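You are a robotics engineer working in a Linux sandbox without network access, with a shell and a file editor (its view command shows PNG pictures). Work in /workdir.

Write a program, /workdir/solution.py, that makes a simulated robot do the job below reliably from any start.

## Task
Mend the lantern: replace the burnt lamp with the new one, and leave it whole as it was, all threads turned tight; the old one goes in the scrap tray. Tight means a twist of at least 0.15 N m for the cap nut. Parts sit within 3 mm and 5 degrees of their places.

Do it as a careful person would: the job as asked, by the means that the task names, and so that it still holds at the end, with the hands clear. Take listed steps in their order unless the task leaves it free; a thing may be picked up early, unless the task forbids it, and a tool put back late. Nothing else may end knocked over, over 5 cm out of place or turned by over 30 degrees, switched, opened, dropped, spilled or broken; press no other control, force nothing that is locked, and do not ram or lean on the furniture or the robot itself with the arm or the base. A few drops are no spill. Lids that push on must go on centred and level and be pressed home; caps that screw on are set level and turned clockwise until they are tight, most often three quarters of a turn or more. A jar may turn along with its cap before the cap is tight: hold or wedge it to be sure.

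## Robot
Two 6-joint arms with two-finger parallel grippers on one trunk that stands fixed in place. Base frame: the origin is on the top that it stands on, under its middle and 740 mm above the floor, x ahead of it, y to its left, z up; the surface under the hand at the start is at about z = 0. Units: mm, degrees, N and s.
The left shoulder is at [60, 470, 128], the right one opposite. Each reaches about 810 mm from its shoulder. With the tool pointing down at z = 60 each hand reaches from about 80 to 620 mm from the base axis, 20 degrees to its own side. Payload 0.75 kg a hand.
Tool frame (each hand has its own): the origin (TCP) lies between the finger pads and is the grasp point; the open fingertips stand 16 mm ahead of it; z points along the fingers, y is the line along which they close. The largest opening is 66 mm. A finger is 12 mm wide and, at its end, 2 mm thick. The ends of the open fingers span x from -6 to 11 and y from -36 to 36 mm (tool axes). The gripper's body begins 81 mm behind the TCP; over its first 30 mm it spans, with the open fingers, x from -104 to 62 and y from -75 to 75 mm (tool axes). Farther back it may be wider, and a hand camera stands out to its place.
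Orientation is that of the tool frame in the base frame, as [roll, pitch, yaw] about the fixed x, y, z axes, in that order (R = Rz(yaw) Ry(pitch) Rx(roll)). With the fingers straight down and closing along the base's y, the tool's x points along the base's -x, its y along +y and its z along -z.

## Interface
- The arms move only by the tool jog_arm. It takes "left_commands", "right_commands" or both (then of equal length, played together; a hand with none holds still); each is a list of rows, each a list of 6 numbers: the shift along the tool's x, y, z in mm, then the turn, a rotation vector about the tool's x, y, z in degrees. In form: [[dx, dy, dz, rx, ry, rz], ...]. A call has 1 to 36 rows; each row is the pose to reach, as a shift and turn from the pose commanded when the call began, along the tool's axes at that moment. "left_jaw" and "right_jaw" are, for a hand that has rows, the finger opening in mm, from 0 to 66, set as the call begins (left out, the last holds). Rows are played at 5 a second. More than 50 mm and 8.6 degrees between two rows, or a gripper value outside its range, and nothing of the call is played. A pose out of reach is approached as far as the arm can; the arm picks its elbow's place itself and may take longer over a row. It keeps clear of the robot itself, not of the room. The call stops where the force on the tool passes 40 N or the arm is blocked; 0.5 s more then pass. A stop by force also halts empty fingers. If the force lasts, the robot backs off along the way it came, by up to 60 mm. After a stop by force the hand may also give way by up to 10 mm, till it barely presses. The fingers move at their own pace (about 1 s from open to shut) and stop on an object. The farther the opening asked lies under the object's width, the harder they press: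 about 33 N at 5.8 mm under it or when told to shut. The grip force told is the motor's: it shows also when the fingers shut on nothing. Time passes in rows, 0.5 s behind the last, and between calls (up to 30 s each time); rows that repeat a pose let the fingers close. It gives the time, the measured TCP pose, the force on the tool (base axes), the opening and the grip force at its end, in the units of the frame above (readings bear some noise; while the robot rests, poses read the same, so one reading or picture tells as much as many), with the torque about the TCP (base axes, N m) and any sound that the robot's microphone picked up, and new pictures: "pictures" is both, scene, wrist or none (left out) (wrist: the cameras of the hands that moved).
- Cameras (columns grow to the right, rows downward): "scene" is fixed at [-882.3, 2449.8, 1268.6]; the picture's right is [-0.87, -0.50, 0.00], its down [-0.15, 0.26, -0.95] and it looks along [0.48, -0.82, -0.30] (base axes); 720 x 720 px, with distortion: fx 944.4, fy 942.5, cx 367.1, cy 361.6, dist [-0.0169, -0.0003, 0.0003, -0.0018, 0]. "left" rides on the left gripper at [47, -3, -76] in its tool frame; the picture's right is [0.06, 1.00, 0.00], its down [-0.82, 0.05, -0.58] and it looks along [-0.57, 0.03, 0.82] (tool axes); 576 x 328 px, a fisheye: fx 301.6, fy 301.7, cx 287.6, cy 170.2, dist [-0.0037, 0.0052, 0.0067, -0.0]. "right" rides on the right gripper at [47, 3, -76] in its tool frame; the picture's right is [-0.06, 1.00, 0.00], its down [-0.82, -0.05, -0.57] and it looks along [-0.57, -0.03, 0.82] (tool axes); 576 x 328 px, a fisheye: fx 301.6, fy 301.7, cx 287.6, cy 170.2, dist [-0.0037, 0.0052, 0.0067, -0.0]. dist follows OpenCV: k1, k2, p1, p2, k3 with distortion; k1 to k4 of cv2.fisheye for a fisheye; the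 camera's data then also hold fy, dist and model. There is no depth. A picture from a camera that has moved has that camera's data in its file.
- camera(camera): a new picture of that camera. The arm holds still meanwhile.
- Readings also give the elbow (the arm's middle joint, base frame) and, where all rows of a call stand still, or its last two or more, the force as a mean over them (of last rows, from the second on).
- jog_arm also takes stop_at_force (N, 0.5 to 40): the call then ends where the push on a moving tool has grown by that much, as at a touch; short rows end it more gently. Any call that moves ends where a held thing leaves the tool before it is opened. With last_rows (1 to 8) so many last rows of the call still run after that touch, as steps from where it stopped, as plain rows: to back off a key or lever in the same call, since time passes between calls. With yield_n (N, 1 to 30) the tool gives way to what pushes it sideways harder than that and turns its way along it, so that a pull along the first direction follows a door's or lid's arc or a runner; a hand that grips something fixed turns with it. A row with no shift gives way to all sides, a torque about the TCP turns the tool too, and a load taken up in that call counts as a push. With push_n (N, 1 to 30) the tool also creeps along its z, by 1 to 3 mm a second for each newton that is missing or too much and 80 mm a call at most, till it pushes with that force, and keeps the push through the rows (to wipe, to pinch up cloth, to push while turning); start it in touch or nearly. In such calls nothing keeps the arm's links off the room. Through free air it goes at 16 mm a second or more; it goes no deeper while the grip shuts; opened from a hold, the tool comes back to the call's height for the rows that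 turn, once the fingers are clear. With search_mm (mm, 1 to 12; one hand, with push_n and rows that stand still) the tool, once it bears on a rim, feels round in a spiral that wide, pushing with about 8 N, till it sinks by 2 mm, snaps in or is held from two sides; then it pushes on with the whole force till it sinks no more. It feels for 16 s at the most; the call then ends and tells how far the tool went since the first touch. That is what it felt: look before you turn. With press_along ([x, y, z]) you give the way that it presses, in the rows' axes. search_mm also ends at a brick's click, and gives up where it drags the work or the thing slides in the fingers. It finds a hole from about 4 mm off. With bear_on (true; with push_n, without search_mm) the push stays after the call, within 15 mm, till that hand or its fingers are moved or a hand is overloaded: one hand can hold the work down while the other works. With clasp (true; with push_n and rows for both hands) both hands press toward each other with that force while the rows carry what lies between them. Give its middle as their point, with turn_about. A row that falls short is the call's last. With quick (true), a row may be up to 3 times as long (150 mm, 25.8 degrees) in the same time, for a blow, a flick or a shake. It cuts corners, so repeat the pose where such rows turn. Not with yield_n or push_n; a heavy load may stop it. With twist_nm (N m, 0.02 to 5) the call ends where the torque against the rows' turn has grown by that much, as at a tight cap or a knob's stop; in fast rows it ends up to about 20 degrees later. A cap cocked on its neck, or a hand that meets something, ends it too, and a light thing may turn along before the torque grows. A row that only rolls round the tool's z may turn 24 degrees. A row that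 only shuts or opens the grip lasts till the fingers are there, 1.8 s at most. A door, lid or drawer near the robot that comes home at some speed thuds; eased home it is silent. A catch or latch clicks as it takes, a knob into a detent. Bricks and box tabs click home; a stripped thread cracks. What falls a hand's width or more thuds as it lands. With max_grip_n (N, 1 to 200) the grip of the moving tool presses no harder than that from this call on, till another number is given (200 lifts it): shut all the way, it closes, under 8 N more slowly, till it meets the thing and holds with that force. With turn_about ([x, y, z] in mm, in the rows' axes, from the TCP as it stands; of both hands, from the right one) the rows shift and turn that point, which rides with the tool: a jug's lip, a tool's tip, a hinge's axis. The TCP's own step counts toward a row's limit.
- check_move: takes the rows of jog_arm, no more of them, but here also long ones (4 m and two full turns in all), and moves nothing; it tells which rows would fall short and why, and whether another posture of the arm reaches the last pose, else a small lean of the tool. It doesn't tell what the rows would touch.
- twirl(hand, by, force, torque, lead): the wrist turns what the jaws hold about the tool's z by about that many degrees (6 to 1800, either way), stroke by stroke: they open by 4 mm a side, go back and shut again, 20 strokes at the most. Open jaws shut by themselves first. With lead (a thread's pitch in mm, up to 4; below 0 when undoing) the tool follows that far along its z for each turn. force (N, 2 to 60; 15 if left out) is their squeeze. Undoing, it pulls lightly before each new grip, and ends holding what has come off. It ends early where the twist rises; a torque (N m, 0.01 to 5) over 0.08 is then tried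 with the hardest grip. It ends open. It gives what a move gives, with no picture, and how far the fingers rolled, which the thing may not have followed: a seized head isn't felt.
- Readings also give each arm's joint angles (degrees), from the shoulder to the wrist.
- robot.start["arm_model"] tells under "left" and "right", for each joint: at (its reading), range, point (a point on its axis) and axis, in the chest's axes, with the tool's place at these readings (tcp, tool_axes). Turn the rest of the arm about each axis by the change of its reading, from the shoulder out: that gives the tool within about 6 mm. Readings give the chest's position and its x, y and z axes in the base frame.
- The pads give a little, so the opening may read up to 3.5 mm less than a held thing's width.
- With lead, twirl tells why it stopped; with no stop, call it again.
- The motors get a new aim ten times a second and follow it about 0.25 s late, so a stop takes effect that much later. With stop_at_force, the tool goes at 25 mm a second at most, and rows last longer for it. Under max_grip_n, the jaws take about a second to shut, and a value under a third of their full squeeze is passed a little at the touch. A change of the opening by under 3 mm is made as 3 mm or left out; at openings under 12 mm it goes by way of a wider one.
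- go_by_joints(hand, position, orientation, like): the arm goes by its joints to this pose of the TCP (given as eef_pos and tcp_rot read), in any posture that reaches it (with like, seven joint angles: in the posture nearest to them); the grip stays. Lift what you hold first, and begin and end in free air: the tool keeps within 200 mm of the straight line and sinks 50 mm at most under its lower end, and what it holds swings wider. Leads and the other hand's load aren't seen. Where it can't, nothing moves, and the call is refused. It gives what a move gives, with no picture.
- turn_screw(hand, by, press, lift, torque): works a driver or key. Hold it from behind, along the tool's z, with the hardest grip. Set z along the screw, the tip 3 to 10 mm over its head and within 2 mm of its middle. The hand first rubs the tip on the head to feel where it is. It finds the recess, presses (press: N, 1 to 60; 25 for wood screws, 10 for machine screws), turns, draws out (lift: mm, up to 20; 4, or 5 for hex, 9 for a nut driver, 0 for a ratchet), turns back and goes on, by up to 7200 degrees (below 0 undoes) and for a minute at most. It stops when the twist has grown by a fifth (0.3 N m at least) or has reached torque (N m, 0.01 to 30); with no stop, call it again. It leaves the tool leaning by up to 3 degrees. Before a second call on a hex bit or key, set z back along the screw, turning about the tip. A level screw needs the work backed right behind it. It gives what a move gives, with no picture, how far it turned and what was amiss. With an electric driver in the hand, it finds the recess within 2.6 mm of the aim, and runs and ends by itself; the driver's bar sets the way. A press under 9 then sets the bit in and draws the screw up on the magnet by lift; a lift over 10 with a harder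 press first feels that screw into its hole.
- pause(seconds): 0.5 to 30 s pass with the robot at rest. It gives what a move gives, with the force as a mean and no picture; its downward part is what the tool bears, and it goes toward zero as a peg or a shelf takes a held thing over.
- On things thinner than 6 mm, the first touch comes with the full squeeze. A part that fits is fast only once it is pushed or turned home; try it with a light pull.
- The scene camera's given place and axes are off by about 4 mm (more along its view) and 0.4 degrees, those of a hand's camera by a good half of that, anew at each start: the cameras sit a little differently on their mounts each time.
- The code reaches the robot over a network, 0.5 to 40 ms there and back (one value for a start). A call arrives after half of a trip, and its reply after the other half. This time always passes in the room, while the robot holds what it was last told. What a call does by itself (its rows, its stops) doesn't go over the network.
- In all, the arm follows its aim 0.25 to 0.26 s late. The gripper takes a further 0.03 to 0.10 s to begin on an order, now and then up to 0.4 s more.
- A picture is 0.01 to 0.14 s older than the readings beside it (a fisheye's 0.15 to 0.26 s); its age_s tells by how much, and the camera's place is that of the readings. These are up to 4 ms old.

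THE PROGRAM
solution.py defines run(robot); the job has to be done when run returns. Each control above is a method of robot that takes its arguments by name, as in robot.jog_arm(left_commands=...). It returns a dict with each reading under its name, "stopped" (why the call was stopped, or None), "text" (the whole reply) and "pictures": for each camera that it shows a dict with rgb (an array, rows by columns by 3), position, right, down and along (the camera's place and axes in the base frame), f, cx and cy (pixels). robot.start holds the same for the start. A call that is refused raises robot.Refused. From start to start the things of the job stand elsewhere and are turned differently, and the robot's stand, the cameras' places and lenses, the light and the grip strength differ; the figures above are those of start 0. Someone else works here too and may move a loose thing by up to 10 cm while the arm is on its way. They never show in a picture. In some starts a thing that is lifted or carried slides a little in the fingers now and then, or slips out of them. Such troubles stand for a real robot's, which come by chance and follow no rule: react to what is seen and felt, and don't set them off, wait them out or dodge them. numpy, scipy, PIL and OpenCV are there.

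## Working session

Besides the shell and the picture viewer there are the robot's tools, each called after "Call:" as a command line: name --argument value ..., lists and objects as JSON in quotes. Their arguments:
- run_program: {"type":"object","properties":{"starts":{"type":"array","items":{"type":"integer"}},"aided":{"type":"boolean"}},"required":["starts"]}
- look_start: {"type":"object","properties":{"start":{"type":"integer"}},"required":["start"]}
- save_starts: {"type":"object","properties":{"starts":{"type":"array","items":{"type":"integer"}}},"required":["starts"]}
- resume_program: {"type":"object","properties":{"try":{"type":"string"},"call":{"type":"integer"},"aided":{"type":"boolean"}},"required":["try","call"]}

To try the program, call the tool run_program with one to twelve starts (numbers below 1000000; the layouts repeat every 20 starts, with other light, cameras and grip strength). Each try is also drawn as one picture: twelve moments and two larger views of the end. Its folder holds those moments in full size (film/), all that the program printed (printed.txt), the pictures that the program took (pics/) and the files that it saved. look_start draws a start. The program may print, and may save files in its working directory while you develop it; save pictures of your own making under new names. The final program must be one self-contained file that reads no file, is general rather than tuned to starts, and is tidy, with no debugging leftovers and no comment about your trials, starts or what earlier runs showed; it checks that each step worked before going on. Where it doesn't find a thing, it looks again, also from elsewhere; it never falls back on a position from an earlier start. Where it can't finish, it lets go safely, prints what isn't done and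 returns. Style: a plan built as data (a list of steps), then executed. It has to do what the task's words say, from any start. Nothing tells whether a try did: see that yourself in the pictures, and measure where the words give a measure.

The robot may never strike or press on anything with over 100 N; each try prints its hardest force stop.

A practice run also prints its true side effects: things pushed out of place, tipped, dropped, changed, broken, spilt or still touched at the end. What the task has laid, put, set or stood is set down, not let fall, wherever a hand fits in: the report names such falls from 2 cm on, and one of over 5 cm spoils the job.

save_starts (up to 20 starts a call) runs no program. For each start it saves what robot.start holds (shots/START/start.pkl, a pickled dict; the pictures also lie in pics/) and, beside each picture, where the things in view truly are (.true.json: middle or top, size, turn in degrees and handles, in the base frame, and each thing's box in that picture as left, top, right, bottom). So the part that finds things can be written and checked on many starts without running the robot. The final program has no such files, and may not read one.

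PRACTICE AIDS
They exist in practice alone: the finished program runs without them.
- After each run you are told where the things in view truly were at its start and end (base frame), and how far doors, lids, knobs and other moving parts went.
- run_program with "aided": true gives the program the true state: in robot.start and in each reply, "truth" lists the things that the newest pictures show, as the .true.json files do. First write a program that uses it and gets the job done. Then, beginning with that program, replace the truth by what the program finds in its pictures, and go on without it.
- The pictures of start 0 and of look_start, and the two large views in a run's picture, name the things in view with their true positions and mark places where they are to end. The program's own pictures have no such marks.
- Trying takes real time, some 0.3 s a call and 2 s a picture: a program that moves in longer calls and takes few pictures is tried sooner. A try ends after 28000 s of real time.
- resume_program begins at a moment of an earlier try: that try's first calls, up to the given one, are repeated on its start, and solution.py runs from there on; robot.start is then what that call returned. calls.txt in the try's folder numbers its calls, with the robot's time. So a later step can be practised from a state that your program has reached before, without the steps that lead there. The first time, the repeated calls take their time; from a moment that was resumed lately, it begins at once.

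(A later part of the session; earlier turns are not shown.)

```bash
cd /workdir && cat dev/p3_arm.py dev/p4_eye.py
```

```text
# ---------------------------------------------------------------- the arm

JOINTS = [0, 1, 3, 4, 5, 6]
STIFFNESS = np.radians([76.0, 290.0, 205.0, 14.0, 23.0, 6.0])  # N m per degree, against a load
FELT_STIFFNESS = np.radians([40.0, 112.0, 115.0, 12.0, 43.0, 8.0])  # as the readings show it in free air
FRICTION_LAG = np.array([0.19, 0.68, 0.42, 0.18, 0.2, 0.15])  # degrees by which a moving joint trails
STATION, OFFSETS, MOUNT, FLEX = slice(0, 6), slice(6, 12), slice(12, 18), slice(18, 21)
ERROR_MEAN = np.r_[np.zeros(18), 0.0, -0.18, 0.0]
ERROR_SPREAD = np.r_[30, 30, 2, 0.5, 0.5, 10, 0.1, 1.5, 1.5, 5, 2, 1.5, 2.0, 2.0, 3.0, 0.18, 0.18, 0.2,
                     0.04, 0.08, 0.08]
VIEW_NOISE = np.array([0.2, 0.2, 0.2, 0.06, 0.06, 0.06])


class Trouble(Exception):
    """A step did not work."""


def adjoint(matrix):
    """Maps a small step at a pose to the same step at that pose times the matrix."""
    back = matrix[:3, :3].T
    result = np.kron(np.eye(2), back)
    result[:3, 3:] = back @ np.radians(np.cross(np.eye(3), matrix[:3, 3])).T
    return result


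class Arm:
    """One arm. Poses are true ones in the board's frame: its errors are learnt from its pictures."""

    def __init__(self, robot, side):
        self.robot, self.side = robot, side
        model = robot.start["arm_model"][side]
        chest = np.array(robot.start["chest position"])
        self.home = np.array(model["at"])[JOINTS]
        self.limits = np.array(model["range"])[JOINTS]
        self.pivots = np.array(model["point"])[JOINTS] + chest
        self.axes = unit(np.array(model["axis"])[JOINTS])
        self.home_pose = self.pose_in(robot.start)
        picture = robot.start["pictures"][side]
        camera = pose(picture["position"], turn_of(np.c_[picture["right"], picture["down"], picture["along"]]))
        self.given_mount = inverse(self.home_pose) @ camera
        self.foot = upright(*self.pivots[0, :2])
        self.reply, self.joints, self.command = robot.start, self.home, self.home
        self.start_learning(np.eye(4))

    # -- kinematics

    def pose_in(self, reply):
        turn = Rotation.from_euler("xyz", reply[self.side + "_tcp_rot"], degrees=True)
        return pose(reply[self.side + "_eef_pos"], turn.as_rotvec(degrees=True))

    def chain(self, joints):
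        """The tool's pose, its step for a degree of each joint, and the joints' axes and pivots."""
        link, axes, pivots = np.eye(4), np.empty((6, 3)), np.empty((6, 3))
        for index, angle in enumerate(joints - self.home):
            axes[index], pivots[index] = link[:3, :3] @ self.axes[index], carry(link, self.pivots[index])
            turn = pose(turn=self.axes[index] * angle)
            turn[:3, 3] = self.pivots[index] - turn[:3, :3] @ self.pivots[index]
            link = link @ turn
        tool = link @ self.home_pose
        slopes = np.c_[np.radians(np.cross(axes, tool[:3, 3] - pivots)) @ tool[:3, :3], axes @ tool[:3, :3]].T
        return tool, slopes, axes, pivots

    def own_load(self, joints):
        """Rough torques of the links' weight on the three joints that bend under it."""
        tool, _, axes, pivots = self.chain(joints)
        ends = np.vstack([pivots[[1, 2, 4]], tool[:3, 3]])
        middles = (ends[:-1] + ends[1:]) / 2
        load = np.zeros((6, 3))
        for k, joint in enumerate((1, 2, 4)):
            load[joint, k] = np.cross(middles[k:] - ends[k], -0.0087 * UP).sum(0) @ axes[joint]
        return load

    def true_chain(self, joints, load=None):
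        load = self.own_load(joints) if load is None else load
        tool, slopes, _, _ = self.chain(joints + self.errors[OFFSETS] + load @ self.errors[FLEX])
        return self.base @ tool, slopes

    @property
    def base(self):
        return stepped(self.given_station, self.errors[STATION]) @ inverse(self.foot)

    @property
    def mount(self):
        return stepped(self.given_mount, self.errors[MOUNT])

    @property
    def tool(self):
        return self.true_chain(self.joints)[0]

    @property
    def opening(self):
        return self.reply[self.side + "_grip_width"]

    @property
    def upward_force(self):
        return self.reply[self.side + "_contact_force"][2]

    @property
    def twist(self):
        return self.reply[self.side + "_torque"][2]

    def solve(self, target, joints, chain=None):
        """Joint readings near the given ones that reach the target, or None."""
        for _ in range(40):
            tool, slopes = (chain or self.true_chain)(joints)[:2]
            change = np.linalg.solve(slopes.T @ slopes + 1e-6 * np.eye(6), slopes.T @ step_between(tool, target))
            joints = joints + change * min(1, 20 / max(np.abs(change).max(), 1e-9))
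            if np.abs(change).max() < 0.003:
                return joints
        return None

    # -- learning the errors

    def start_learning(self, base):
        """Forget all that was learnt, and begin from this guess at the pose of the robot's base."""
        self.given_station = base @ self.foot
        self.errors, self.doubt = ERROR_MEAN.copy(), np.diag(ERROR_SPREAD ** 2)
        self.sightings, self.mount_sightings = [], []

    def camera_model(self, joints, load):
        tool, slopes = self.true_chain(joints, load)
        camera = tool @ self.mount
        by_joints = adjoint(self.mount) @ slopes
        by_station = adjoint(inverse(self.base @ self.foot) @ camera)
        return camera, np.c_[by_station, by_joints, np.eye(6), by_joints @ load]

    def camera_belief(self):
        camera, slopes = self.camera_model(self.joints, self.own_load(self.joints))
        return camera, slopes @ self.doubt @ slopes.T + np.diag(VIEW_NOISE ** 2)

    def learn(self, camera, weight, pull):
        """Add what a picture tells of the camera's pose (a quadratic round that pose) and fit anew."""
        soften = np.linalg.inv(np.eye(6) + weight * VIEW_NOISE ** 2)
        self.sightings.append((self.joints, self.own_load(self.joints), camera, soften @ weight, soften @ pull))
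        self.refit()

    def refit(self):
        for _ in range(3 if len(self.sightings) < 10 else 1):
            total = np.diag(ERROR_SPREAD ** -2.0)
            push = total @ (ERROR_MEAN - self.errors)
            for joints, load, camera, weight, pull in self.sightings:
                expected, slopes = self.camera_model(joints, load)
                force = pull + weight @ step_between(expected, camera)
                trust = 1 / (1 + force @ np.linalg.solve(weight + 0.01 * np.eye(6), force) / 40)
                trust = trust if len(self.sightings) > 7 else 1
                total += trust * slopes.T @ weight @ slopes
                push += trust * slopes.T @ force
            for mount, weight in self.mount_sightings:
                total[MOUNT, MOUNT] += weight
                push[MOUNT] += weight @ step_between(self.mount, mount)
            self.doubt = np.linalg.inv(total)
            self.errors = self.errors + self.doubt @ push

    # -- moving

    def take(self, reply):
        self.reply = reply
        rough = np.array(reply[self.side + "_joint angles"])[JOINTS]
        fine = self.solve(self.pose_in(reply), rough, self.chain)
        self.joints = rough if fine is None or np.abs(fine - rough).max() > 1 else fine
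        return reply

    def felt_lag(self):
        """How far each joint's command lies ahead of it, reckoned from the motors' torque."""
        _, _, axes, pivots = self.chain(self.joints)
        force = self.reply.get(self.side + "_mean force", self.reply[self.side + "_contact_force"])
        torques = np.r_[np.cross(axes[:3], pivots[4] - pivots[:3]) @ force / 1000,
                        axes[3:] @ self.reply[self.side + "_torque"]]
        return -torques / FELT_STIFFNESS

    def play(self, commands, jaw=None, **options):
        """Send a row for each set of joint commands."""
        for first in range(0, len(commands), 36):
            batch = commands[first:first + 36]
            origin = self.chain(self.command)[0]
            arguments = {self.side + "_commands": [step_between(origin, self.chain(c)[0]).tolist() for c in batch]}
            if jaw is not None:
                arguments[self.side + "_jaw"] = float(jaw)
            reply = self.take(self.robot.jog_arm(**arguments, **options))
            self.command = batch[-1]
            if reply["stopped"] or "out of reach" in reply["text"]:
                self.command = self.joints + self.felt_lag()
                raise Trouble(f"the {self.side} arm stopped: {reply['stopped'] or 'out of reach'}")
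        return reply

    def in_free_air(self):
        """With nothing touched, no command can lie farther off than friction allows."""
        lag = self.command - self.joints
        lag = lag + np.array([0, 0.25, 0.25, 0, 0.25, 0]) * (self.felt_lag() - lag)
        self.command = self.joints + np.clip(lag, -1.2 * FRICTION_LAG, 1.2 * FRICTION_LAG)

    def route(self, targets, pace):
        """Joint readings along straight lines through the targets, eased at both ends of each."""
        joints, path = self.joints, []
        for target in targets:
            start = self.true_chain(joints)[0]
            lean = Rotation.align_vectors([target[:3, 2]], [start[:3, 2]])[0].as_rotvec(degrees=True)
            shift = target[:3, 3] - start[:3, 3]
            unrolled = pose(target[:3, 3], lean) @ pose(turn=turn_of(start))
            end = self.solve(unrolled, joints)
            if end is None:
                raise Trouble("a place is out of the arm's reach")
            sense = np.sign(self.axes[5] @ self.home_pose[:3, 2])
            roll = sense * (wrapped(end[5] + sense * step_between(unrolled, target)[5]) - end[5])
            count = int(np.ceil(1.3 * max(length(shift) / pace, (length(lean) + abs(roll)) / 7.0, 0.1)))
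            for share in np.arange(1, count + 1) / count:
                share -= 0.3 * np.sin(2 * np.pi * share) / (2 * np.pi)
                between = pose(start[:3, 3] + share * shift, share * lean) @ pose(turn=turn_of(start))
                joints = self.solve(between @ upright(yaw=share * roll), joints)
                if joints is None or np.any(joints < self.limits[:, 0]) or np.any(joints > self.limits[:, 1]):
                    raise Trouble("a way is out of the arm's reach")
                path.append(joints)
        return path

    def within_reach(self, tool):
        """The pose, drawn toward the shoulder if it lies too far out."""
        span = 0.965 * length(np.diff(self.pivots[[1, 2, 4]], axis=0)).sum()
        wrist = carry(tool @ inverse(self.home_pose), self.pivots[4]) - carry(self.base, self.pivots[1])
        excess = length(wrist[:2]) - np.sqrt(span ** 2 - wrist[2] ** 2)
        return upright(*-unit(wrist[:2]) * max(0, excess)) @ tool

    def at_least(self, tool, height):
        return tool if tool[2, 3] >= height else self.within_reach(raised(tool, height - tool[2, 3]))

    def reaches(self, *targets):
        try:
            return bool(self.route(targets, 150.0))
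        except Trouble:
            return False

    def led(self, path):
        """Commands that run ahead of the path by each joint's lag."""
        moves = np.diff([self.joints] + path, axis=0)
        return [joints + FRICTION_LAG * np.clip(move / 0.08, -1, 1) for joints, move in zip(path, moves)]

    def travel(self, *targets, pace=35.0, **options):
        path = self.route(targets, pace)
        commands = self.led(path)
        reply = self.play(commands + [commands[-1], path[-1]], **options)
        self.in_free_air()
        return reply

    def settle(self, target, across=0.3, along=1.2, tries=8):
        """Close in on a pose in free air. The big joints stick, so the wrist takes the last bit."""
        weights = np.array([1, 1, 1, 0.7, 0.7, 1])
        for _ in range(tries):
            tool, slopes = self.true_chain(self.joints)
            error = step_between(tool, target)
            if length(error[:2]) < across and abs(error[2]) < along and length(error[3:]) < 0.5 + across:
                break
            change = np.linalg.solve(slopes, error)
            used = np.abs(change) >= np.array([0.12, 0.25, 0.1 * along, 0, 0, 0])
            for _ in range(2):
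                change[:] = 0
                change[used] = np.linalg.lstsq(slopes[:, used] * weights[:, None], error * weights, rcond=None)[0]
                used[2] |= abs((error - slopes @ change)[2]) > 0.7 * along
            goal = self.joints + change
            push = goal + FRICTION_LAG * np.clip(change / 0.03, -1, 1)
            self.play([push, push, push, goal])
            self.in_free_air()

    def ease_to(self, command, rows=2):
        """Take the commands, rather than the tool, steadily to new values."""
        step = step_between(self.chain(self.command)[0], self.chain(command)[0])
        rows = max(rows, 1 + int(length(step[:3]) / 15 + length(step[3:]) / 4))
        return self.play(list(np.linspace(self.command, command, rows + 1)[1:]))

    def press(self, force):
        """Let the commands run so far ahead that the tool presses with this force."""
        tool, slopes = self.true_chain(self.joints)
        torques = np.degrees(np.asarray(force, float) @ tool[:3, :3] @ slopes[:3]) / 1000
        return self.ease_to(self.joints + torques / STIFFNESS, 3)

    def relax(self):
        self.press((0, 0, 0))

    def lift_by(self, height):
        """The change of the joints that takes the tool straight up."""
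        return self.route([raised(self.tool, height)], 100.0)[-1] - self.joints

    def dip(self, depth):
        """Lower the tool by the shoulder alone, so that it does not stray sideways."""
        command = self.command.copy()
        command[1] = self.joints[1] + depth / self.true_chain(self.joints)[1][2, 1] + 0.75 * FRICTION_LAG[1]
        self.play([*np.linspace(self.command, command, 6)[1:], command])

    def roll_to(self, angle, **options):
        count = 1 + int(abs(angle - self.command[5]) / 23)
        angles = np.linspace(self.command[5], angle, count + 1)[1:]
        self.play([np.r_[self.command[:5], a] for a in angles], **options)

    def grip(self, jaw):
        self.play([self.command] * 3, jaw=jaw)

    def picture(self):
        self.play([self.command])
        return self.robot.camera(camera=self.side)["pictures"][self.side]


def pointing(x, y, z, yaw=0.0, lean=0.0):
    """The tool's pose with the fingers down, or leaning toward where its camera looks (along x at yaw 0)."""
    return upright(x, y, z, yaw) @ pose(turn=(0, 180 - lean, 0))


def heading_of(tool):
    return np.degrees(np.arctan2(-tool[0, 1], tool[1, 1]))

def fit(view, scene, used, beliefs, reaches):
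    """Shift the camera and the doubtful bodies till the used bodies' edges lie on the picture's.

    beliefs maps the view (first) and each doubtful body to its expected pose and covariance.
    Returns the share of each body's outline that is found, and the picture's weight and pull on the camera.
    """
    movers = list(beliefs)
    size = 6 * len(movers)
    prior = np.zeros((size, size))
    for k, mover in enumerate(movers):
        prior[6 * k:6 * k + 6, 6 * k:6 * k + 6] = np.linalg.inv(beliefs[mover][1])
    scores = {}
    for reach in reaches:
        outlines = {body: view.outline(body, scene) for body in used}
        outlines = {body: outline for body, outline in outlines.items() if len(outline[0])}
        scale, scores = max(0.5, reach / 5), dict.fromkeys(used, 0.0)
        for turn in range(6):
            if turn % 3 == 0:
                matches = {body: view.match(carry(body.place, points), normals, paints, reach)
                           for body, (points, normals, paints, _) in outlines.items()}
            weight, pull = np.zeros((size, size)), np.zeros(size)
            for body, (points, normals, paints, density) in outlines.items():
                found, quality = matches[body]
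                errors, by_camera, by_body = view.misfit(body, points, normals, found)
                slopes = np.hstack([by_camera if m is view else by_body * (m is body) for m in movers])
                clear = paints[0] != paints[1]
                trust = density * quality * np.where(clear, 1, 0.5 * (reach <= 6)) / (4 * scale ** 2 + 4 * errors ** 2)
                weight += slopes.T @ (slopes * trust[:, None])
                pull += slopes.T @ (trust * errors)
                confirmed = density * np.minimum(1.5 * quality, 1) * (np.abs(errors) < 1.3)
                scores[body] = confirmed[clear].sum() / max(density[clear].sum(), 12)
            back = prior @ np.concatenate([step_between(m.place, beliefs[m][0]) for m in movers])
            change = np.linalg.solve(weight + prior, pull + back)
            for k, mover in enumerate(movers):
                mover.place = stepped(mover.place, change[6 * k:6 * k + 6])
    pull, back = pull - weight @ change, back - prior @ change
    shared = weight[:6, 6:] @ np.linalg.inv((weight + prior)[6:, 6:])
    return scores, weight[:6, :6] - shared @ weight[6:, :6], pull[:6] - shared @ (pull + back)[6:]


def spread(across, height, tilt, yaw):
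    return np.diag(np.array([across, across, height, tilt, tilt, yaw], float) ** 2)


def sight_fingers(arm, picture):
    """Learn where the camera sits on the hand from the outline of the empty fingers."""
    view, given = View(picture, arm.mount), arm.given_mount
    shares = np.linspace(0.15, 0.85, 11)[:, None]
    lines = np.vstack([(FINGER_LINES + (0, arm.opening / 2, 0)) * (1, side, 1) for side in (-1, 1)])
    points = np.vstack([a + shares * (b - a) for a, b in lines])
    ahead = points + 0.1 * np.repeat(unit(lines[:, 1] - lines[:, 0]), len(shares), 0)
    inside = np.sign(points) * (0, arm.opening / 2 + 8, 0) + (0, 0, -12)
    hand, prior = Body("hand", [], np.eye(4)), np.diag(ERROR_SPREAD[MOUNT] ** -2.0)
    for reach in (22, 16, 10, 5, 3, 3):
        pixels = view.pixels(points)
        normals = unit(view.pixels(ahead) - pixels)[:, ::-1] * (1, -1)
        normals *= np.sign(((pixels - view.pixels(inside)) * normals).sum(1))[:, None]
        found, quality = view.match(points, normals, np.tile([[DARK], [ANY]], len(points)), reach)
        outer, inner = sample(view.rgb, np.array([found + 3 * normals, found - 3 * normals])).mean(2)
        for _ in range(3):
            errors, slopes, _ = view.misfit(hand, points, normals, found)
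            trust = quality * ramp(outer - inner, 20, 50) / (max(0.5, reach / 6) ** 2 + errors ** 2)
            weight = slopes.T @ (slopes * trust[:, None])
            pull = slopes.T @ (trust * errors) + prior @ step_between(view.place, given)
            view.place = stepped(view.place, np.linalg.solve(weight + prior, pull))
    if (trust > 2).sum() > 24:
        arm.mount_sightings.append((view.place, weight / 2))
        arm.refit()
```

```bash
cd /workdir && cat dev/p1_geom.py dev/p2_view.py dev/p5_world.py dev/h.py
```

```text
"""Mend the lantern: take it apart, change the lamp and build it up again."""
import cv2
import numpy as np
from scipy.spatial import ConvexHull
from scipy.spatial.transform import Rotation

# ---------------------------------------------------------------- poses (4 x 4; mm, degrees)

UP = np.array([0.0, 0.0, 1.0])


def pose(shift=(0, 0, 0), turn=(0, 0, 0)):
    matrix = np.eye(4)
    matrix[:3, :3] = cv2.Rodrigues(np.radians(np.asarray(turn, float)))[0]
    matrix[:3, 3] = shift
    return matrix


def turn_of(matrix):
    return Rotation.from_matrix(matrix[:3, :3]).as_rotvec(degrees=True)


def inverse(matrix):
    result = np.eye(4)
    result[:3, :3] = matrix[:3, :3].T
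    result[:3, 3] = -matrix[:3, :3].T @ matrix[:3, 3]
    return result


def step_between(first, second):
    """Shift and turn, in the axes of the first pose, that lead to the second."""
    step = inverse(first) @ second
    return np.r_[step[:3, 3], turn_of(step)]


def stepped(matrix, step):
    return matrix @ pose(step[:3], step[3:])


def carry(matrix, points):
    return np.asarray(points, float) @ matrix[:3, :3].T + matrix[:3, 3]


def upright(x=0.0, y=0.0, z=0.0, yaw=0.0):
    return pose((x, y, z), (0, 0, yaw))


def raised(matrix, height):
    return upright(z=height) @ matrix


def yaw_of(matrix):
    return np.degrees(np.arctan2(matrix[1, 0] - matrix[0, 1], matrix[0, 0] + matrix[1, 1]))


def tilt_of(matrix):
    return np.degrees(np.arccos(np.clip(matrix[2, 2], -1, 1)))


def wrapped(angle, period=360.0):
    return (angle + period / 2) % period - period / 2


def length(vectors):
    return np.linalg.norm(vectors, axis=-1)


def unit(vectors):
    return vectors / np.maximum(length(vectors), 1e-12)[..., None]


# ---------------------------------------------------------------- shapes


class Turned:
    """A shape round an upright axis; its profile lists (radius, height)."""

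    def __init__(self, paint, profile, at=(0, 0), soft=()):
        self.paint, self.profile = paint, np.array(profile, float)
        self.centre = np.array([*at, 0.0])
        points, tangents = [np.zeros((0, 3))], [np.zeros((0, 3))]
        for index, (radius, height) in enumerate(self.profile):
            if radius > 0 and index not in soft:
                count = 24 if radius < 5.3 else 48 if radius < 17.3 else 96 if radius < 41 else 192
                angle = np.arange(count) * 2 * np.pi / count
                x, y = radius * np.cos(angle), radius * np.sin(angle)
                points.append(np.c_[x, y, np.full(count, height)] + self.centre)
                tangents.append(np.c_[-y, x, np.zeros(count)] * 2 * np.pi / count)
        self.points, self.tangents = np.vstack(points), np.vstack(tangents)

    def edges(self, eye):
        """Points on the creases and on the outline, each with the step to its neighbour."""
        eye = eye - self.centre
        distance, bearing = max(np.hypot(*eye[:2]), 1e-6), np.arctan2(eye[1], eye[0])
        points, tangents = [self.points], [self.tangents]
        for (r0, z0), (r1, z1) in zip(self.profile, self.profile[1:]):
            if abs(z1 - z0) < max(2.6, 0.7 * abs(r1 - r0)):
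                continue
            cosine = (r0 + (r1 - r0) * (eye[2] - z0) / (z1 - z0)) / distance
            count = 6 if abs(z1 - z0) < 23.3 else 24
            for side in (-1, 1):
                angle = bearing + side * np.arccos(np.clip(cosine, -1, 1))
                out = np.array([np.cos(angle), np.sin(angle), 0])
                step = ((r1 - r0) * out + (z1 - z0) * UP) / count
                start = self.centre + r0 * out + z0 * UP
                points.append(start + np.outer(np.arange(count) + 0.5, step))
                tangents.append(np.tile(step * (abs(cosine) < 1), (count, 1)))
        return np.vstack(points), np.vstack(tangents)

    def hit(self, eye, rays):
        """How far each ray runs till it meets the shape, and the face that it meets."""
        eye = eye - self.centre
        (r0, z0), (r1, z1) = self.profile[:-1].T, self.profile[1:].T
        dr, dz = r1 - r0, z1 - z0
        flat = (rays[:, :2] ** 2).sum(1)[:, None]
        mixed, rise = (rays[:, :2] @ eye[:2])[:, None], rays[:, 2:]
        offset = r0 * dz + dr * (eye[2] - z0)
        a = flat * dz ** 2 - (dr * rise) ** 2
        b = mixed * dz ** 2 - offset * dr * rise
        c = eye[:2] @ eye[:2] * dz ** 2 - offset ** 2
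        nearest = np.full(a.shape, np.inf)
        with np.errstate(invalid="ignore", divide="ignore"):
            root = np.sqrt(np.where(np.abs(dz) < 0.01, 0, b * b - a * c))
            for run in ((-b - root) / a, (-b + root) / a):
                radius = np.sqrt(flat * run ** 2 + 2 * mixed * run + eye[:2] @ eye[:2]) - r0
                height = eye[2] + rise * run - z0
                share = (radius * dr + height * dz) / (dr ** 2 + dz ** 2)
                on_face = np.abs(radius * dz - height * dr) < 0.05 * np.hypot(dr, dz)
                good = on_face & (share >= 0) & (share <= 1) & (run > 0) & (run < nearest)
                nearest[good] = run[good]
        return nearest.min(1), nearest.argmin(1)


class Block:
    """A box with its sides along the axes."""

    def __init__(self, paint, xs, ys, zs, spacing=3.0):
        self.paint = paint
        self.low, self.high = np.sort(np.array([xs, ys, zs], float), 1).T
        points, tangents = [], []
        for axis, size in enumerate(self.high - self.low):
            count = max(1, int(size / spacing + 0.37))
            step = np.eye(3)[axis] * size / count
            for sides in ((0, 0), (0, 1), (1, 0), (1, 1)):
                start = np.where(np.insert(sides, axis, 0), self.high, self.low)
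                points.append(start + np.outer(np.arange(count) + 0.5, step))
                tangents.append(np.tile(step, (count, 1)))
        self.points, self.tangents = np.vstack(points), np.vstack(tangents)

    def edges(self, eye):
        return self.points, self.tangents

    def hit(self, eye, rays):
        with np.errstate(invalid="ignore", divide="ignore"):
            first, second = (self.low - eye) / rays, (self.high - eye) / rays
        enter, leave = np.minimum(first, second), np.maximum(first, second).min(1)
        run = enter.max(1)
        return np.where((run < leave) & (run > 0), run, np.inf), enter.argmax(1)


class Body:
    """A rigid thing: its shapes and the pose where it is believed to be."""

    def __init__(self, name, shapes, place=None):
        self.name, self.shapes, self.place = name, shapes, place

    def edges(self, eye):
        found = [shape.edges(carry(inverse(self.place), eye)) for shape in self.shapes]
        return np.vstack([f[0] for f in found]), np.vstack([f[1] for f in found])


def cast(bodies, eye, rays):
    """For each ray: its run to the first surface, that surface's paint, face and body."""
    nearest = np.full(len(rays), np.inf)
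    paint, face, owner = (np.full(len(rays), -1) for _ in range(3))
    for number, body in enumerate(bodies):
        local_eye, local_rays = carry(inverse(body.place), eye), rays @ body.place[:3, :3]
        for index, shape in enumerate(body.shapes):
            run, which = shape.hit(local_eye, local_rays)
            closer = run < nearest
            nearest[closer], paint[closer], owner[closer] = run[closer], shape.paint, number
            face[closer] = (number * 100 + index) * 100 + which[closer]
    return nearest, paint, face, owner


# ---------------------------------------------------------------- pictures

ANY, GREY, WOOD, GREEN, BRASS, RED, BROWN, WHITE, AMBER, STEEL, DARK = range(-1, 10)
FINGER_HULL = np.array([(-1.5, 0, 16.4), (8.3, 0, 16.4), (8.3, 2.2, 16.4), (-29, 7, -60), (-29, 30, -60),
                        (17, 21, -28), (17, 55, -45), (10, 55, -75), (10, 7, -75)])
FINGER_LINES = np.array([[(-1.5, -0.07, 16.35), (-14.4, 3.45, -20)], [(-1.5, -0.07, 16.35), (8.26, -0.07, 16.35)],
                         [(8.26, 2.2, 16.35), (15.7, 17.4, -20)]])


def ramp(value, zero, one):
    return np.clip((value - zero) / (one - zero), 0, 1)


def sample(image, pixels):
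    pixels = pixels.astype(np.float32)
    return cv2.remap(image, pixels[..., 0], pixels[..., 1], cv2.INTER_LINEAR)


class View:
    """A picture of a hand's camera, with the pose that it is believed to be taken from."""

    def __init__(self, picture, place):
        self.place = place
        self.focal = np.array([picture["f"], picture["fy"]])
        self.middle = np.array([picture["cx"], picture["cy"]])
        self.lens = np.r_[np.asarray(picture["dist"], float)[::-1], 1.0]
        self.rgb = picture["rgb"].astype(np.float32)
        self.free = np.zeros(self.rgb.shape[:2], np.float32)
        self.free[3:-3, 3:-3] = 1
        self.paints = self.sort_colours()

    def sort_colours(self):
        """How well each pixel suits each paint; the last layer suits anything."""
        smooth = cv2.GaussianBlur(self.rgb, (0, 0), 0.8)
        logs, bright = np.log(smooth + 6), smooth.mean(2)
        red, blue = logs[..., 0] - logs[..., 1], logs[..., 2] - logs[..., 1]
        plain = (np.hypot(red, blue) < 0.2) & (bright > 80) & (bright < 240)
        if plain.sum() > 2000:
            red, blue = red - np.median(red[plain]), blue - np.median(blue[plain])
        neutral = ramp(np.hypot(red, blue), 0.24, 0.12)
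        layers = {
            GREY: neutral * ramp(bright, 45, 75),
            WOOD: ramp(red, 0.03, 0.1) * ramp(blue, -0.12, -0.22) * ramp(red, 0.7, 0.5),
            GREEN: np.maximum(ramp(red, -0.06, -0.15) * ramp(blue, -0.62, -0.42), ramp(bright, 40, 25)),
            BRASS: ramp(blue + np.abs(red), -0.12, -0.26),
            RED: ramp(red + 0.5 * blue, 0.3, 0.55),
            BROWN: ramp(red, 0.1, 0.2) * ramp(blue, -0.08, -0.18) * ramp(bright, 200, 160),
            AMBER: ramp(blue - 0.5 * red, -0.03, -0.07) * ramp(np.hypot(red, blue), 0.5, 0.35),
            WHITE: ramp(np.hypot(red, blue + 0.05), 0.4, 0.2) * ramp(bright, 70, 110),
            STEEL: ramp(np.hypot(red, blue), 0.45, 0.25),
            DARK: ramp(np.hypot(red, blue), 0.4, 0.25) * ramp(bright, 100, 70),
        }
        return np.stack([layers[paint] for paint in sorted(layers)] + [np.ones_like(bright)])

    def lens_pixels(self, points):
        radius = np.maximum(length(points[..., :2]), 1e-9)
        angle = np.arctan2(radius, points[..., 2])
        bent = angle * np.polyval(self.lens, np.minimum(angle, 1.3) ** 2)
        return points[..., :2] * (bent / radius)[..., None] * self.focal + self.middle

    def pixels(self, points):
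        return self.lens_pixels(carry(inverse(self.place), points))

    def rays(self, pixels):
        flat = (np.asarray(pixels, float) - self.middle) / self.focal
        angle = bent = length(flat)
        for _ in range(5):
            angle = bent / np.polyval(self.lens, angle ** 2)
        local = np.concatenate([unit(flat) * np.sin(angle)[..., None], np.cos(angle)[..., None]], -1)
        return local @ self.place[:3, :3].T

    def on_level(self, pixels, height):
        """Where the rays of these pixels meet a level plane."""
        rays, eye = self.rays(pixels), self.place[:3, 3]
        return eye + rays * (height - eye[2]) / np.minimum(rays[..., 2:], -1e-3)

    def shows(self, pixels):
        return sample(self.free, np.atleast_2d(pixels)[None])[0] > 0.99

    def lit(self, pixels):
        return ramp(sample(self.rgb, pixels[None])[0].mean(1), 20, 40)

    def hide_fingers(self, mount, opening, margin):
        """Leave out the pixels that the fingers cover."""
        hidden = np.zeros(self.free.shape, np.uint8)
        shares = np.linspace(0, 1, 9)[:, None, None]
        for side in (-1, 1):
            corners = carry(inverse(mount), (FINGER_HULL + (0, opening / 2, 0)) * (1, side, 1))
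            for facet in corners[ConvexHull(corners).simplices]:
                rim = (facet * (1 - shares) + np.roll(facet, -1, 0) * shares).transpose(1, 0, 2)
                cv2.fillPoly(hidden, [self.lens_pixels(rim.reshape(-1, 3)).astype(np.int32)], 1)
        self.free *= 1 - cv2.dilate(hidden, np.ones((2 * margin + 1,) * 2, np.uint8))

    def outline(self, body, bodies):
        """The body's edge points that are in sight, with the paint on either side of each."""
        eye = self.place[:3, 3]
        points, tangents = body.edges(eye)
        pixels = self.pixels(carry(body.place, points))
        along = (self.pixels(carry(body.place, points + 0.01 * tangents)) - pixels) * 100
        keep = self.shows(pixels) & (length(along) > 0.3)
        points, pixels, along, light = points[keep], pixels[keep], along[keep], self.lit(pixels)[keep]
        normals = unit(along)[:, ::-1] * (1, -1)
        beside = pixels + np.array([-0.05, 0.05, -2.2, 2.2])[:, None, None] * normals
        run, paint, face, _ = (v.reshape(4, -1) for v in cast(bodies, eye, self.rays(beside).reshape(-1, 3)))
        distance = length(carry(body.place, points) - eye)
        own = (np.abs(run[:2] - distance).min(0) < 3.0) & (face[0] != face[1])
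        alone = np.where(paint[0] != paint[1], (paint[:2] == paint[2:]).all(0), (face[:2] == face[2:]).all(0))
        keep = own & alone
        density = np.minimum(length(along) / 4, 1) * light
        return points[keep], normals[keep], paint[:2, keep], density[keep]

    def match(self, points, normals, paints, reach):
        """For each point, the pixel on its normal where the picture has a suitable edge."""
        pixels = self.pixels(points)
        steps = np.arange(-reach - 3.0, reach + 3.1, 0.5)
        line = pixels[:, None] + steps[:, None] * normals[:, None]
        aside = normals[:, None, ::-1] * (1, -1)
        colours = sum(sample(self.rgb, line + k * aside) for k in (-1.5, -0.5, 0.5, 1.5)) / 4
        slope = length(colours[:, 8:-4] + colours[:, 7:-5] - colours[:, 5:-7] - colours[:, 4:-8]) / 3
        columns = np.clip(np.rint(line[..., 0]).astype(int), 0, self.free.shape[1] - 1)
        rows = np.clip(np.rint(line[..., 1]).astype(int), 0, self.free.shape[0] - 1)
        before, after = (self.paints[side[:, None], rows, columns] * self.free[rows, columns] for side in paints)
        suits = np.maximum(before[:, 1:-11], before[:, 3:-9]) * np.maximum(after[:, 11:-1], after[:, 9:-3])
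        steps = steps[6:-6]
        peaks = np.zeros(slope.shape, bool)
        peaks[:, 1:-1] = (slope[:, 1:-1] >= slope[:, :-2]) & (slope[:, 1:-1] > slope[:, 2:])
        quality = peaks * suits * ramp(slope, 3, 12)
        best = (quality * np.sqrt(slope) * np.exp(-0.5 * (steps / reach) ** 2)).argmax(1)
        best, index = np.clip(best, 1, len(steps) - 2), np.arange(len(pixels))
        left, peak, right = (slope[index, best + k] for k in (-1, 0, 1))
        shift = steps[best] + 0.25 * np.clip((right - left) / np.maximum(2 * peak - left - right, 1e-6), -1, 1)
        return pixels + shift[:, None] * normals, quality[index, best]

    def misfit(self, body, points, normals, found):
        """Pixel errors, and their slopes against a step of the camera and one of the body."""
        relative = inverse(self.place) @ body.place
        seen = carry(relative, points)
        pixels = self.lens_pixels(seen)
        slope = ((self.lens_pixels(seen + 0.01 * np.eye(3)[:, None]) - pixels) * normals).sum(2).T * 100
        own = slope @ relative[:3, :3]
        return (((found - pixels) * normals).sum(1), -np.c_[slope, np.radians(np.cross(seen, slope))],
                np.c_[own, np.radians(np.cross(points, own))])



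# ---------------------------------------------------------------- the things
# The board's frame has its origin on the work top, under the middle of the lantern's jig; x points away from the robot.

MAT = 14.0
MAT_SPAN = ((-104.4, 222.7), (-427.7, 427.7))
RODS = ((0, 48), (0, -48))
HOLDER = upright(-55, -125, 19.3)
TRAY_FLOOR = 4.0

NUT = [Turned(BRASS, [(0, 0), (6.6, 0), (6.6, 9), (11, 9), (11, 22.1), (0, 22.1)])]
HOOD = [Turned(GREEN, [(0, 1.9), (70.6, 1.9), (63.4, 13.9), (29.8, 13.9), (12.9, 27.6), (12.9, 44.9), (0, 50)]),
        *(Turned(ANY, [(3.8, 13.92), (0, 13.92)], rod) for rod in RODS)]
RING = [Turned(GREEN, [(22.9, 11), (56, 11), (64.8, 1.8), (57.5, 13.8), (27.4, 13.8), (27.4, 38.9), (22.9, 38.9),
                       (22.9, 11)], soft=(0, 1, 7)),
        *(Turned(GREEN, [(6.9, 13.8), (6.9, 38.9), (4.25, 38.9)], rod) for rod in RODS),
        *(Turned(ANY, [(4.25, 38.9), (0, 38.9)], rod, soft=(0,)) for rod in RODS)]
TUBE = [Turned(AMBER, [(18.3, 0), (21.9, 0), (21.9, 70.8), (18.3, 70.8), (18.3, 0)], soft=(4,))]
BASE = [Block(GREEN, (-58.9, 58.9), (-58.9, 58.9), (MAT, 31.6)),
        Turned(GREEN, [(56, 30), (56, 40), (0, 40)], soft=(0, 1)),
        *(Turned(STEEL, [(2.9, 40), (2.9, 124.7), (2, 126), (0, 126)], rod) for rod in RODS)]


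def lamp_shapes(sides, top):
    return [Turned(sides, [(6, 9), (11.25, 9), (11.25, 61.8), (10.2, 63), (7, 63)], soft=(0,)),
            Turned(top, [(7, 63), (0, 63)], soft=(0,)), Turned(ANY, [(0, 0), (6, 0), (6, 9)], soft=(2,))]


def both_ways(paint, across, along, heights):
    """Four like walls round a square."""
    walls = [np.array(across) * side for side in (-1, 1)]
    return [Block(paint, *spans, heights) for wall in walls for spans in ((wall, along), (along, wall))]


def edgeless(block):
    block.points = block.tangents = np.zeros((0, 3))
    return block


TRAY = [edgeless(Block(RED, (-53, 53), (-53, 53), (0, TRAY_FLOOR))), *both_ways(RED, (50, 55), (-50, 50), (0, 28))]
BOARD = [edgeless(Block(WOOD, (-300, 300), (-700, 700), (-10, 0))), Block(GREY, *MAT_SPAN, (MAT - 0.1, MAT), 10),
         Block(WOOD, (-74.8, -35.2), (-144.8, -105.2), (MAT, 25.6)),
         *(wall for span in ((-68.3, -39), (-11.6, 11.6), (39, 68.3))
           for wall in both_ways(WOOD, (60.8, 68.3), span, (MAT, 22.2)))]


class Part(Body):
    """A part of the lantern.

    seat: its place on the base. hold, width: height of the grip over its foot, and its width there.
    entries: heights over the seat at which it meets another part, and that part. store: where it waits.
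    """

    def __init__(self, name, shapes, seat, hold=0, width=0, entries=(), store=None):
        self.seat, self.hold, self.width, self.entries, self.store = upright(*seat), hold, width, entries, store
        self.is_round = all(isinstance(shape, Turned) and not shape.centre.any() for shape in shapes)
        super().__init__(name, shapes, self.seat)

    def doubt(self, across, height, tilt, yaw):
        return spread(across, height, tilt, 0.01 if self.is_round else yaw)


def make_parts():
    parts = [
        Part("base", BASE, (0, 0, 0)),
        Part("lower ring", RING, (0, 0, 45)),
        Part("burnt lamp", lamp_shapes(BROWN, STEEL), (0, 0, 33.6), 65.5, 22.5),
        Part("new lamp", lamp_shapes(WHITE, BRASS), (0, 0, 33.6), 66, 22.5, [(9, "base")]),
        Part("tube", TUBE, (0, 0, 40.5), 67, 43.8, [(43.5, "lower ring")], (0, 265)),
        Part("upper ring", RING, (0, 0, 73), 37, 54.8, [(42, "base"), (27.5, "tube")], (110, 185)),
        Part("hood", HOOD, (0, 0, 101), 42, 25.8, [(14, "base")], (110, 340)),
        Part("left nut", NUT, (*RODS[0], 115), 24, 21, [(11, "base")], (-55, 140)),
        Part("right nut", NUT, (*RODS[1], 115), 24, 21, [(11, "base")], (-55, 195)),
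    ]
    return {part.name: part for part in parts}


# ---------------------------------------------------------------- room for the hand

HAND = np.array([[(-25, 0, -102), (24, 76, -81)], [(20, 0, -92), (62, 13, -68)],
                 [(-30, 0, -230), (30, 30, -95)], [(-118, 0, -150), (-25, 26, -100)]], float)
FINGER = np.array([[(-7, 0, 0), (12, 9, 11)], [(-17, 1, -28), (17, 21, 0)], [(-29, 5, -81), (17, 55, -36)]], float)


def hand_boxes(opening):
    """The half of the hand on the side of the tool's y."""
    return np.vstack([HAND, FINGER + (0, opening / 2, 0)])


def corners_of(boxes, tool):
    corners = [(box[i, 0], side * box[1, 1], box[k, 2]) for box in boxes for i in (0, 1) for k in (0, 1)
               for side in (-1, 1)]
    return carry(tool, corners)


def points_of(bodies):
    return np.vstack([carry(body.place, shape.points) for body in bodies for shape in body.shapes])


def clearance(tool, opening, points):
    """The least distance from the hand, coming down to this pose, to the points, the mat and what stands beyond it."""
    corners = corners_of(HAND, tool)
    least = min(corners[:, 2].min() - MAT, MAT_SPAN[0][1] + 10 - corners[:, 0].max())
    for height in range(0, 141, 20):
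        local = carry(inverse(raised(tool, height)), points)
        local[:, 1] = np.abs(local[:, 1])
        for low, high in hand_boxes(opening):
            least = min(least, length(local - np.clip(local, low, high)).min())
    return least


# ======== practice harness (never part of the final file): logs only
import pickle, traceback, time, glob, copy
np.set_printoptions(precision=2, suppress=True, linewidth=250)
LOG=[]; SHOTS=[]; STATES=[]; _f=open('dbg.txt','w'); _t0=time.time(); RESUME=None; UPTO=99; FILM=False; _print=print
def say(*a): _print('#%d'%len(LOG),*a,file=_f,flush=True)
def print(*a): say('PRINT',*a); _print(*a)
def p6(T): return np.r_[T[:3,3],np.degrees(np.arcsin(np.clip(T[:2,2],-1,1)))*np.sign(T[2,2]),heading_of(T)].round(1)
class Spy:
    def __init__(s,r): s._r=r; s.start=r.start; s.Refused=r.Refused; s.truth=r.start.get('truth'); s.pic=None
    def __getattr__(s,n):
        def f(**kw):
            try: res=getattr(s._r,n)(**kw)
            except s.Refused as e: say('   >> REFUSED',e); raise
            LOG.append((n,kw,{k:v for k,v in res.items() if k not in('pictures','truth')}))
            if res.get('pictures'):
                s.truth=res.get('truth'); s.pic=(len(LOG),kw.get('camera'),{k:v for k,v in list(res['pictures'].values())[0].items() if k!='rgb'})
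                cv2.imwrite('p%04d.png'%len(LOG),list(res['pictures'].values())[0]['rgb'][...,::-1]); LOG[-1][2]['truth']=s.truth
            extra=[l for l in res['text'].split('\n') if not l.startswith(('left_','right_','chest','time_s','left joints allow','right joints allow','taken'))]
            if extra: say('   >>',n,' | '.join(extra)[:300])
            return res
        return f
ORIGIN=[None]
def true_of(robot,body):
    if not robot.truth: return ''
    for t in robot.truth:
        if t['name']=='lantern repair board': ORIGIN[0]=np.array([t['centre'][0]-60,t['centre'][1],0])
    key={'base':'base','lower ring':'ring','upper ring':'ring','left nut':'nut','right nut':'nut','tray':'tray','board':'zz'}.get(body.name,body.name)
    c=[t for t in robot.truth if key in t['name'] and 'centre' in t]
    if not c or ORIGIN[0] is None or body.place is None: return ''
    mid=carry(body.place,(0,0,{'base':70,'ring':19.5,'nut':11.2,'tray':14,'hood':25,'tube':35.5}.get(key,31.5)))
    t=min(c,key=lambda t:length(np.array(t['centre'])-ORIGIN[0]-mid)); return 'TRUE-me %s tilt %s'%((np.array(t['centre'])-ORIGIN[0]-mid).round(1),t['tilt'])
def state(arm,tag=''):
    r=arm.reply; s=arm.side; say(tag,s[0],'t',r['time_s'],p6(arm.tool),'F',r[s+'_contact_force'],'Tz',r[s+'_torque'][2],'w',r[s+'_grip_width'],r[s+'_finger_force'],'q6 %.0f'%arm.joints[5])
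_match=Job.match
def match(self,arm,view,doubts,*a,**k):
    cam=arm.camera_belief()[0]; sc,lesson=_match(self,arm,view,doubts,*a,**k); R=arm.robot
    say('look',len(SHOTS),arm.side[0],step_between(cam,view.place).round(1),' '.join('%s %.2f'%(b.name,s) for b,s in sc.items() if b not in doubts and s>0))
    for b in doubts:
        if sc[b]>.05 or len(doubts)==1: say('     ',b.name,'%.2f'%sc[b],p6(b.place),true_of(R,b))
    SHOTS.append(dict(call=R.pic[0],side=arm.side,pic=R.pic[2],place=view.place,model=cam,mount=arm.mount,opening=arm.opening,truth=R.truth,held=self.held and self.held.name,doubts={b.name:d for b,d in doubts.items()},
        scores={b.name:s for b,s in sc.items()},bodies={b.name:b.place.copy() for b in [self.tray,*self.parts.values()] if b.place is not None}))
    return sc,lesson
Job.match=match
def traced(cls,name,after):
    f=getattr(cls,name,None)
    if f is None: return
    def g(self,*a,**k):
        n=len(LOG); r=f(self,*a,**k); after(self,len(LOG)-n,*a); return r
    setattr(cls,name,g)
traced(Arm,'settle',lambda s,n,T,*a: n and say('settle',n,step_between(s.tool,T).round(1)))
for _n in ('dip','grip','roll_to','ease_to','travel'): traced(Arm,_n,lambda s,n,*a,_n=_n: state(s,_n))
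traced(Job,'see_held',lambda s,n,*a: s.held and say('   grip',p6(s.grip@upright(z=s.held.hold))))
traced(Job,'go_round',lambda s,n,arm: say('errors',arm.errors))
def snapshot(job):
    R=job.arm.robot; job.arm.robot=job.helper.robot=None
    d=dict(arms=[{k:(list(x) if isinstance(x,list) else x) for k,x in vars(a).items() if k!='reply'} for a in (job.arm,job.helper)],parts={b.name:b.place for b in [job.tray,*job.parts.values()]},call=len(LOG),
        rest={k:v for k,v in vars(job).items() if k not in('arm','helper','board','tray','parts','base','held','grip')})
    job.arm.robot=job.helper.robot=R; return copy.deepcopy(d)
def resumed(robot,run,number):
    d=glob.glob(f'/workdir/runs/{run}*')[0]; s=[s for s in pickle.load(open(d+'/states.pkl','rb')) if s['step']==number][0]; LOG.extend(pickle.load(open(d+'/log.pkl','rb'))[:s['call']])
    robot.start=pickle.load(open('/workdir/shots/0/start.pkl','rb')); job=Job(robot)
    for a,v in zip((job.arm,job.helper),s['arms']): vars(a).update(v); a.robot=robot; a.reply=[r for n,k,r in LOG if 'left_eef_pos' in r][-1]
    for b in [job.tray,*job.parts.values()]: b.place=s['parts'][b.name]
    vars(job).update(s['rest']); return job
def before_step(job,number): pass
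def run(robot):
    robot=Spy(robot)
    try:
        job=resumed(robot,*RESUME) if RESUME else Job(robot)
        for number,step in enumerate(PLAN[:UPTO]):
            if RESUME and number<RESUME[1]: continue
            say('=== STEP',number,step[0],'real %.0f cpu %.0f'%(time.time()-_t0,time.process_time())); STATES.append({**snapshot(job),'step':number}); before_step(job,number)
            if not carry_out(job,robot,*step): print('Not done from',number); break
        else: print('done')
        say('=== END real %.0f cpu %.0f'%(time.time()-_t0,time.process_time()))
    except Exception: say(traceback.format_exc()); _print(traceback.format_exc()[-500:])
    finally:
        for n,x in (('log',LOG),('shots',SHOTS),('states',STATES)): pickle.dump(x,open(n+'.pkl','wb'))
```

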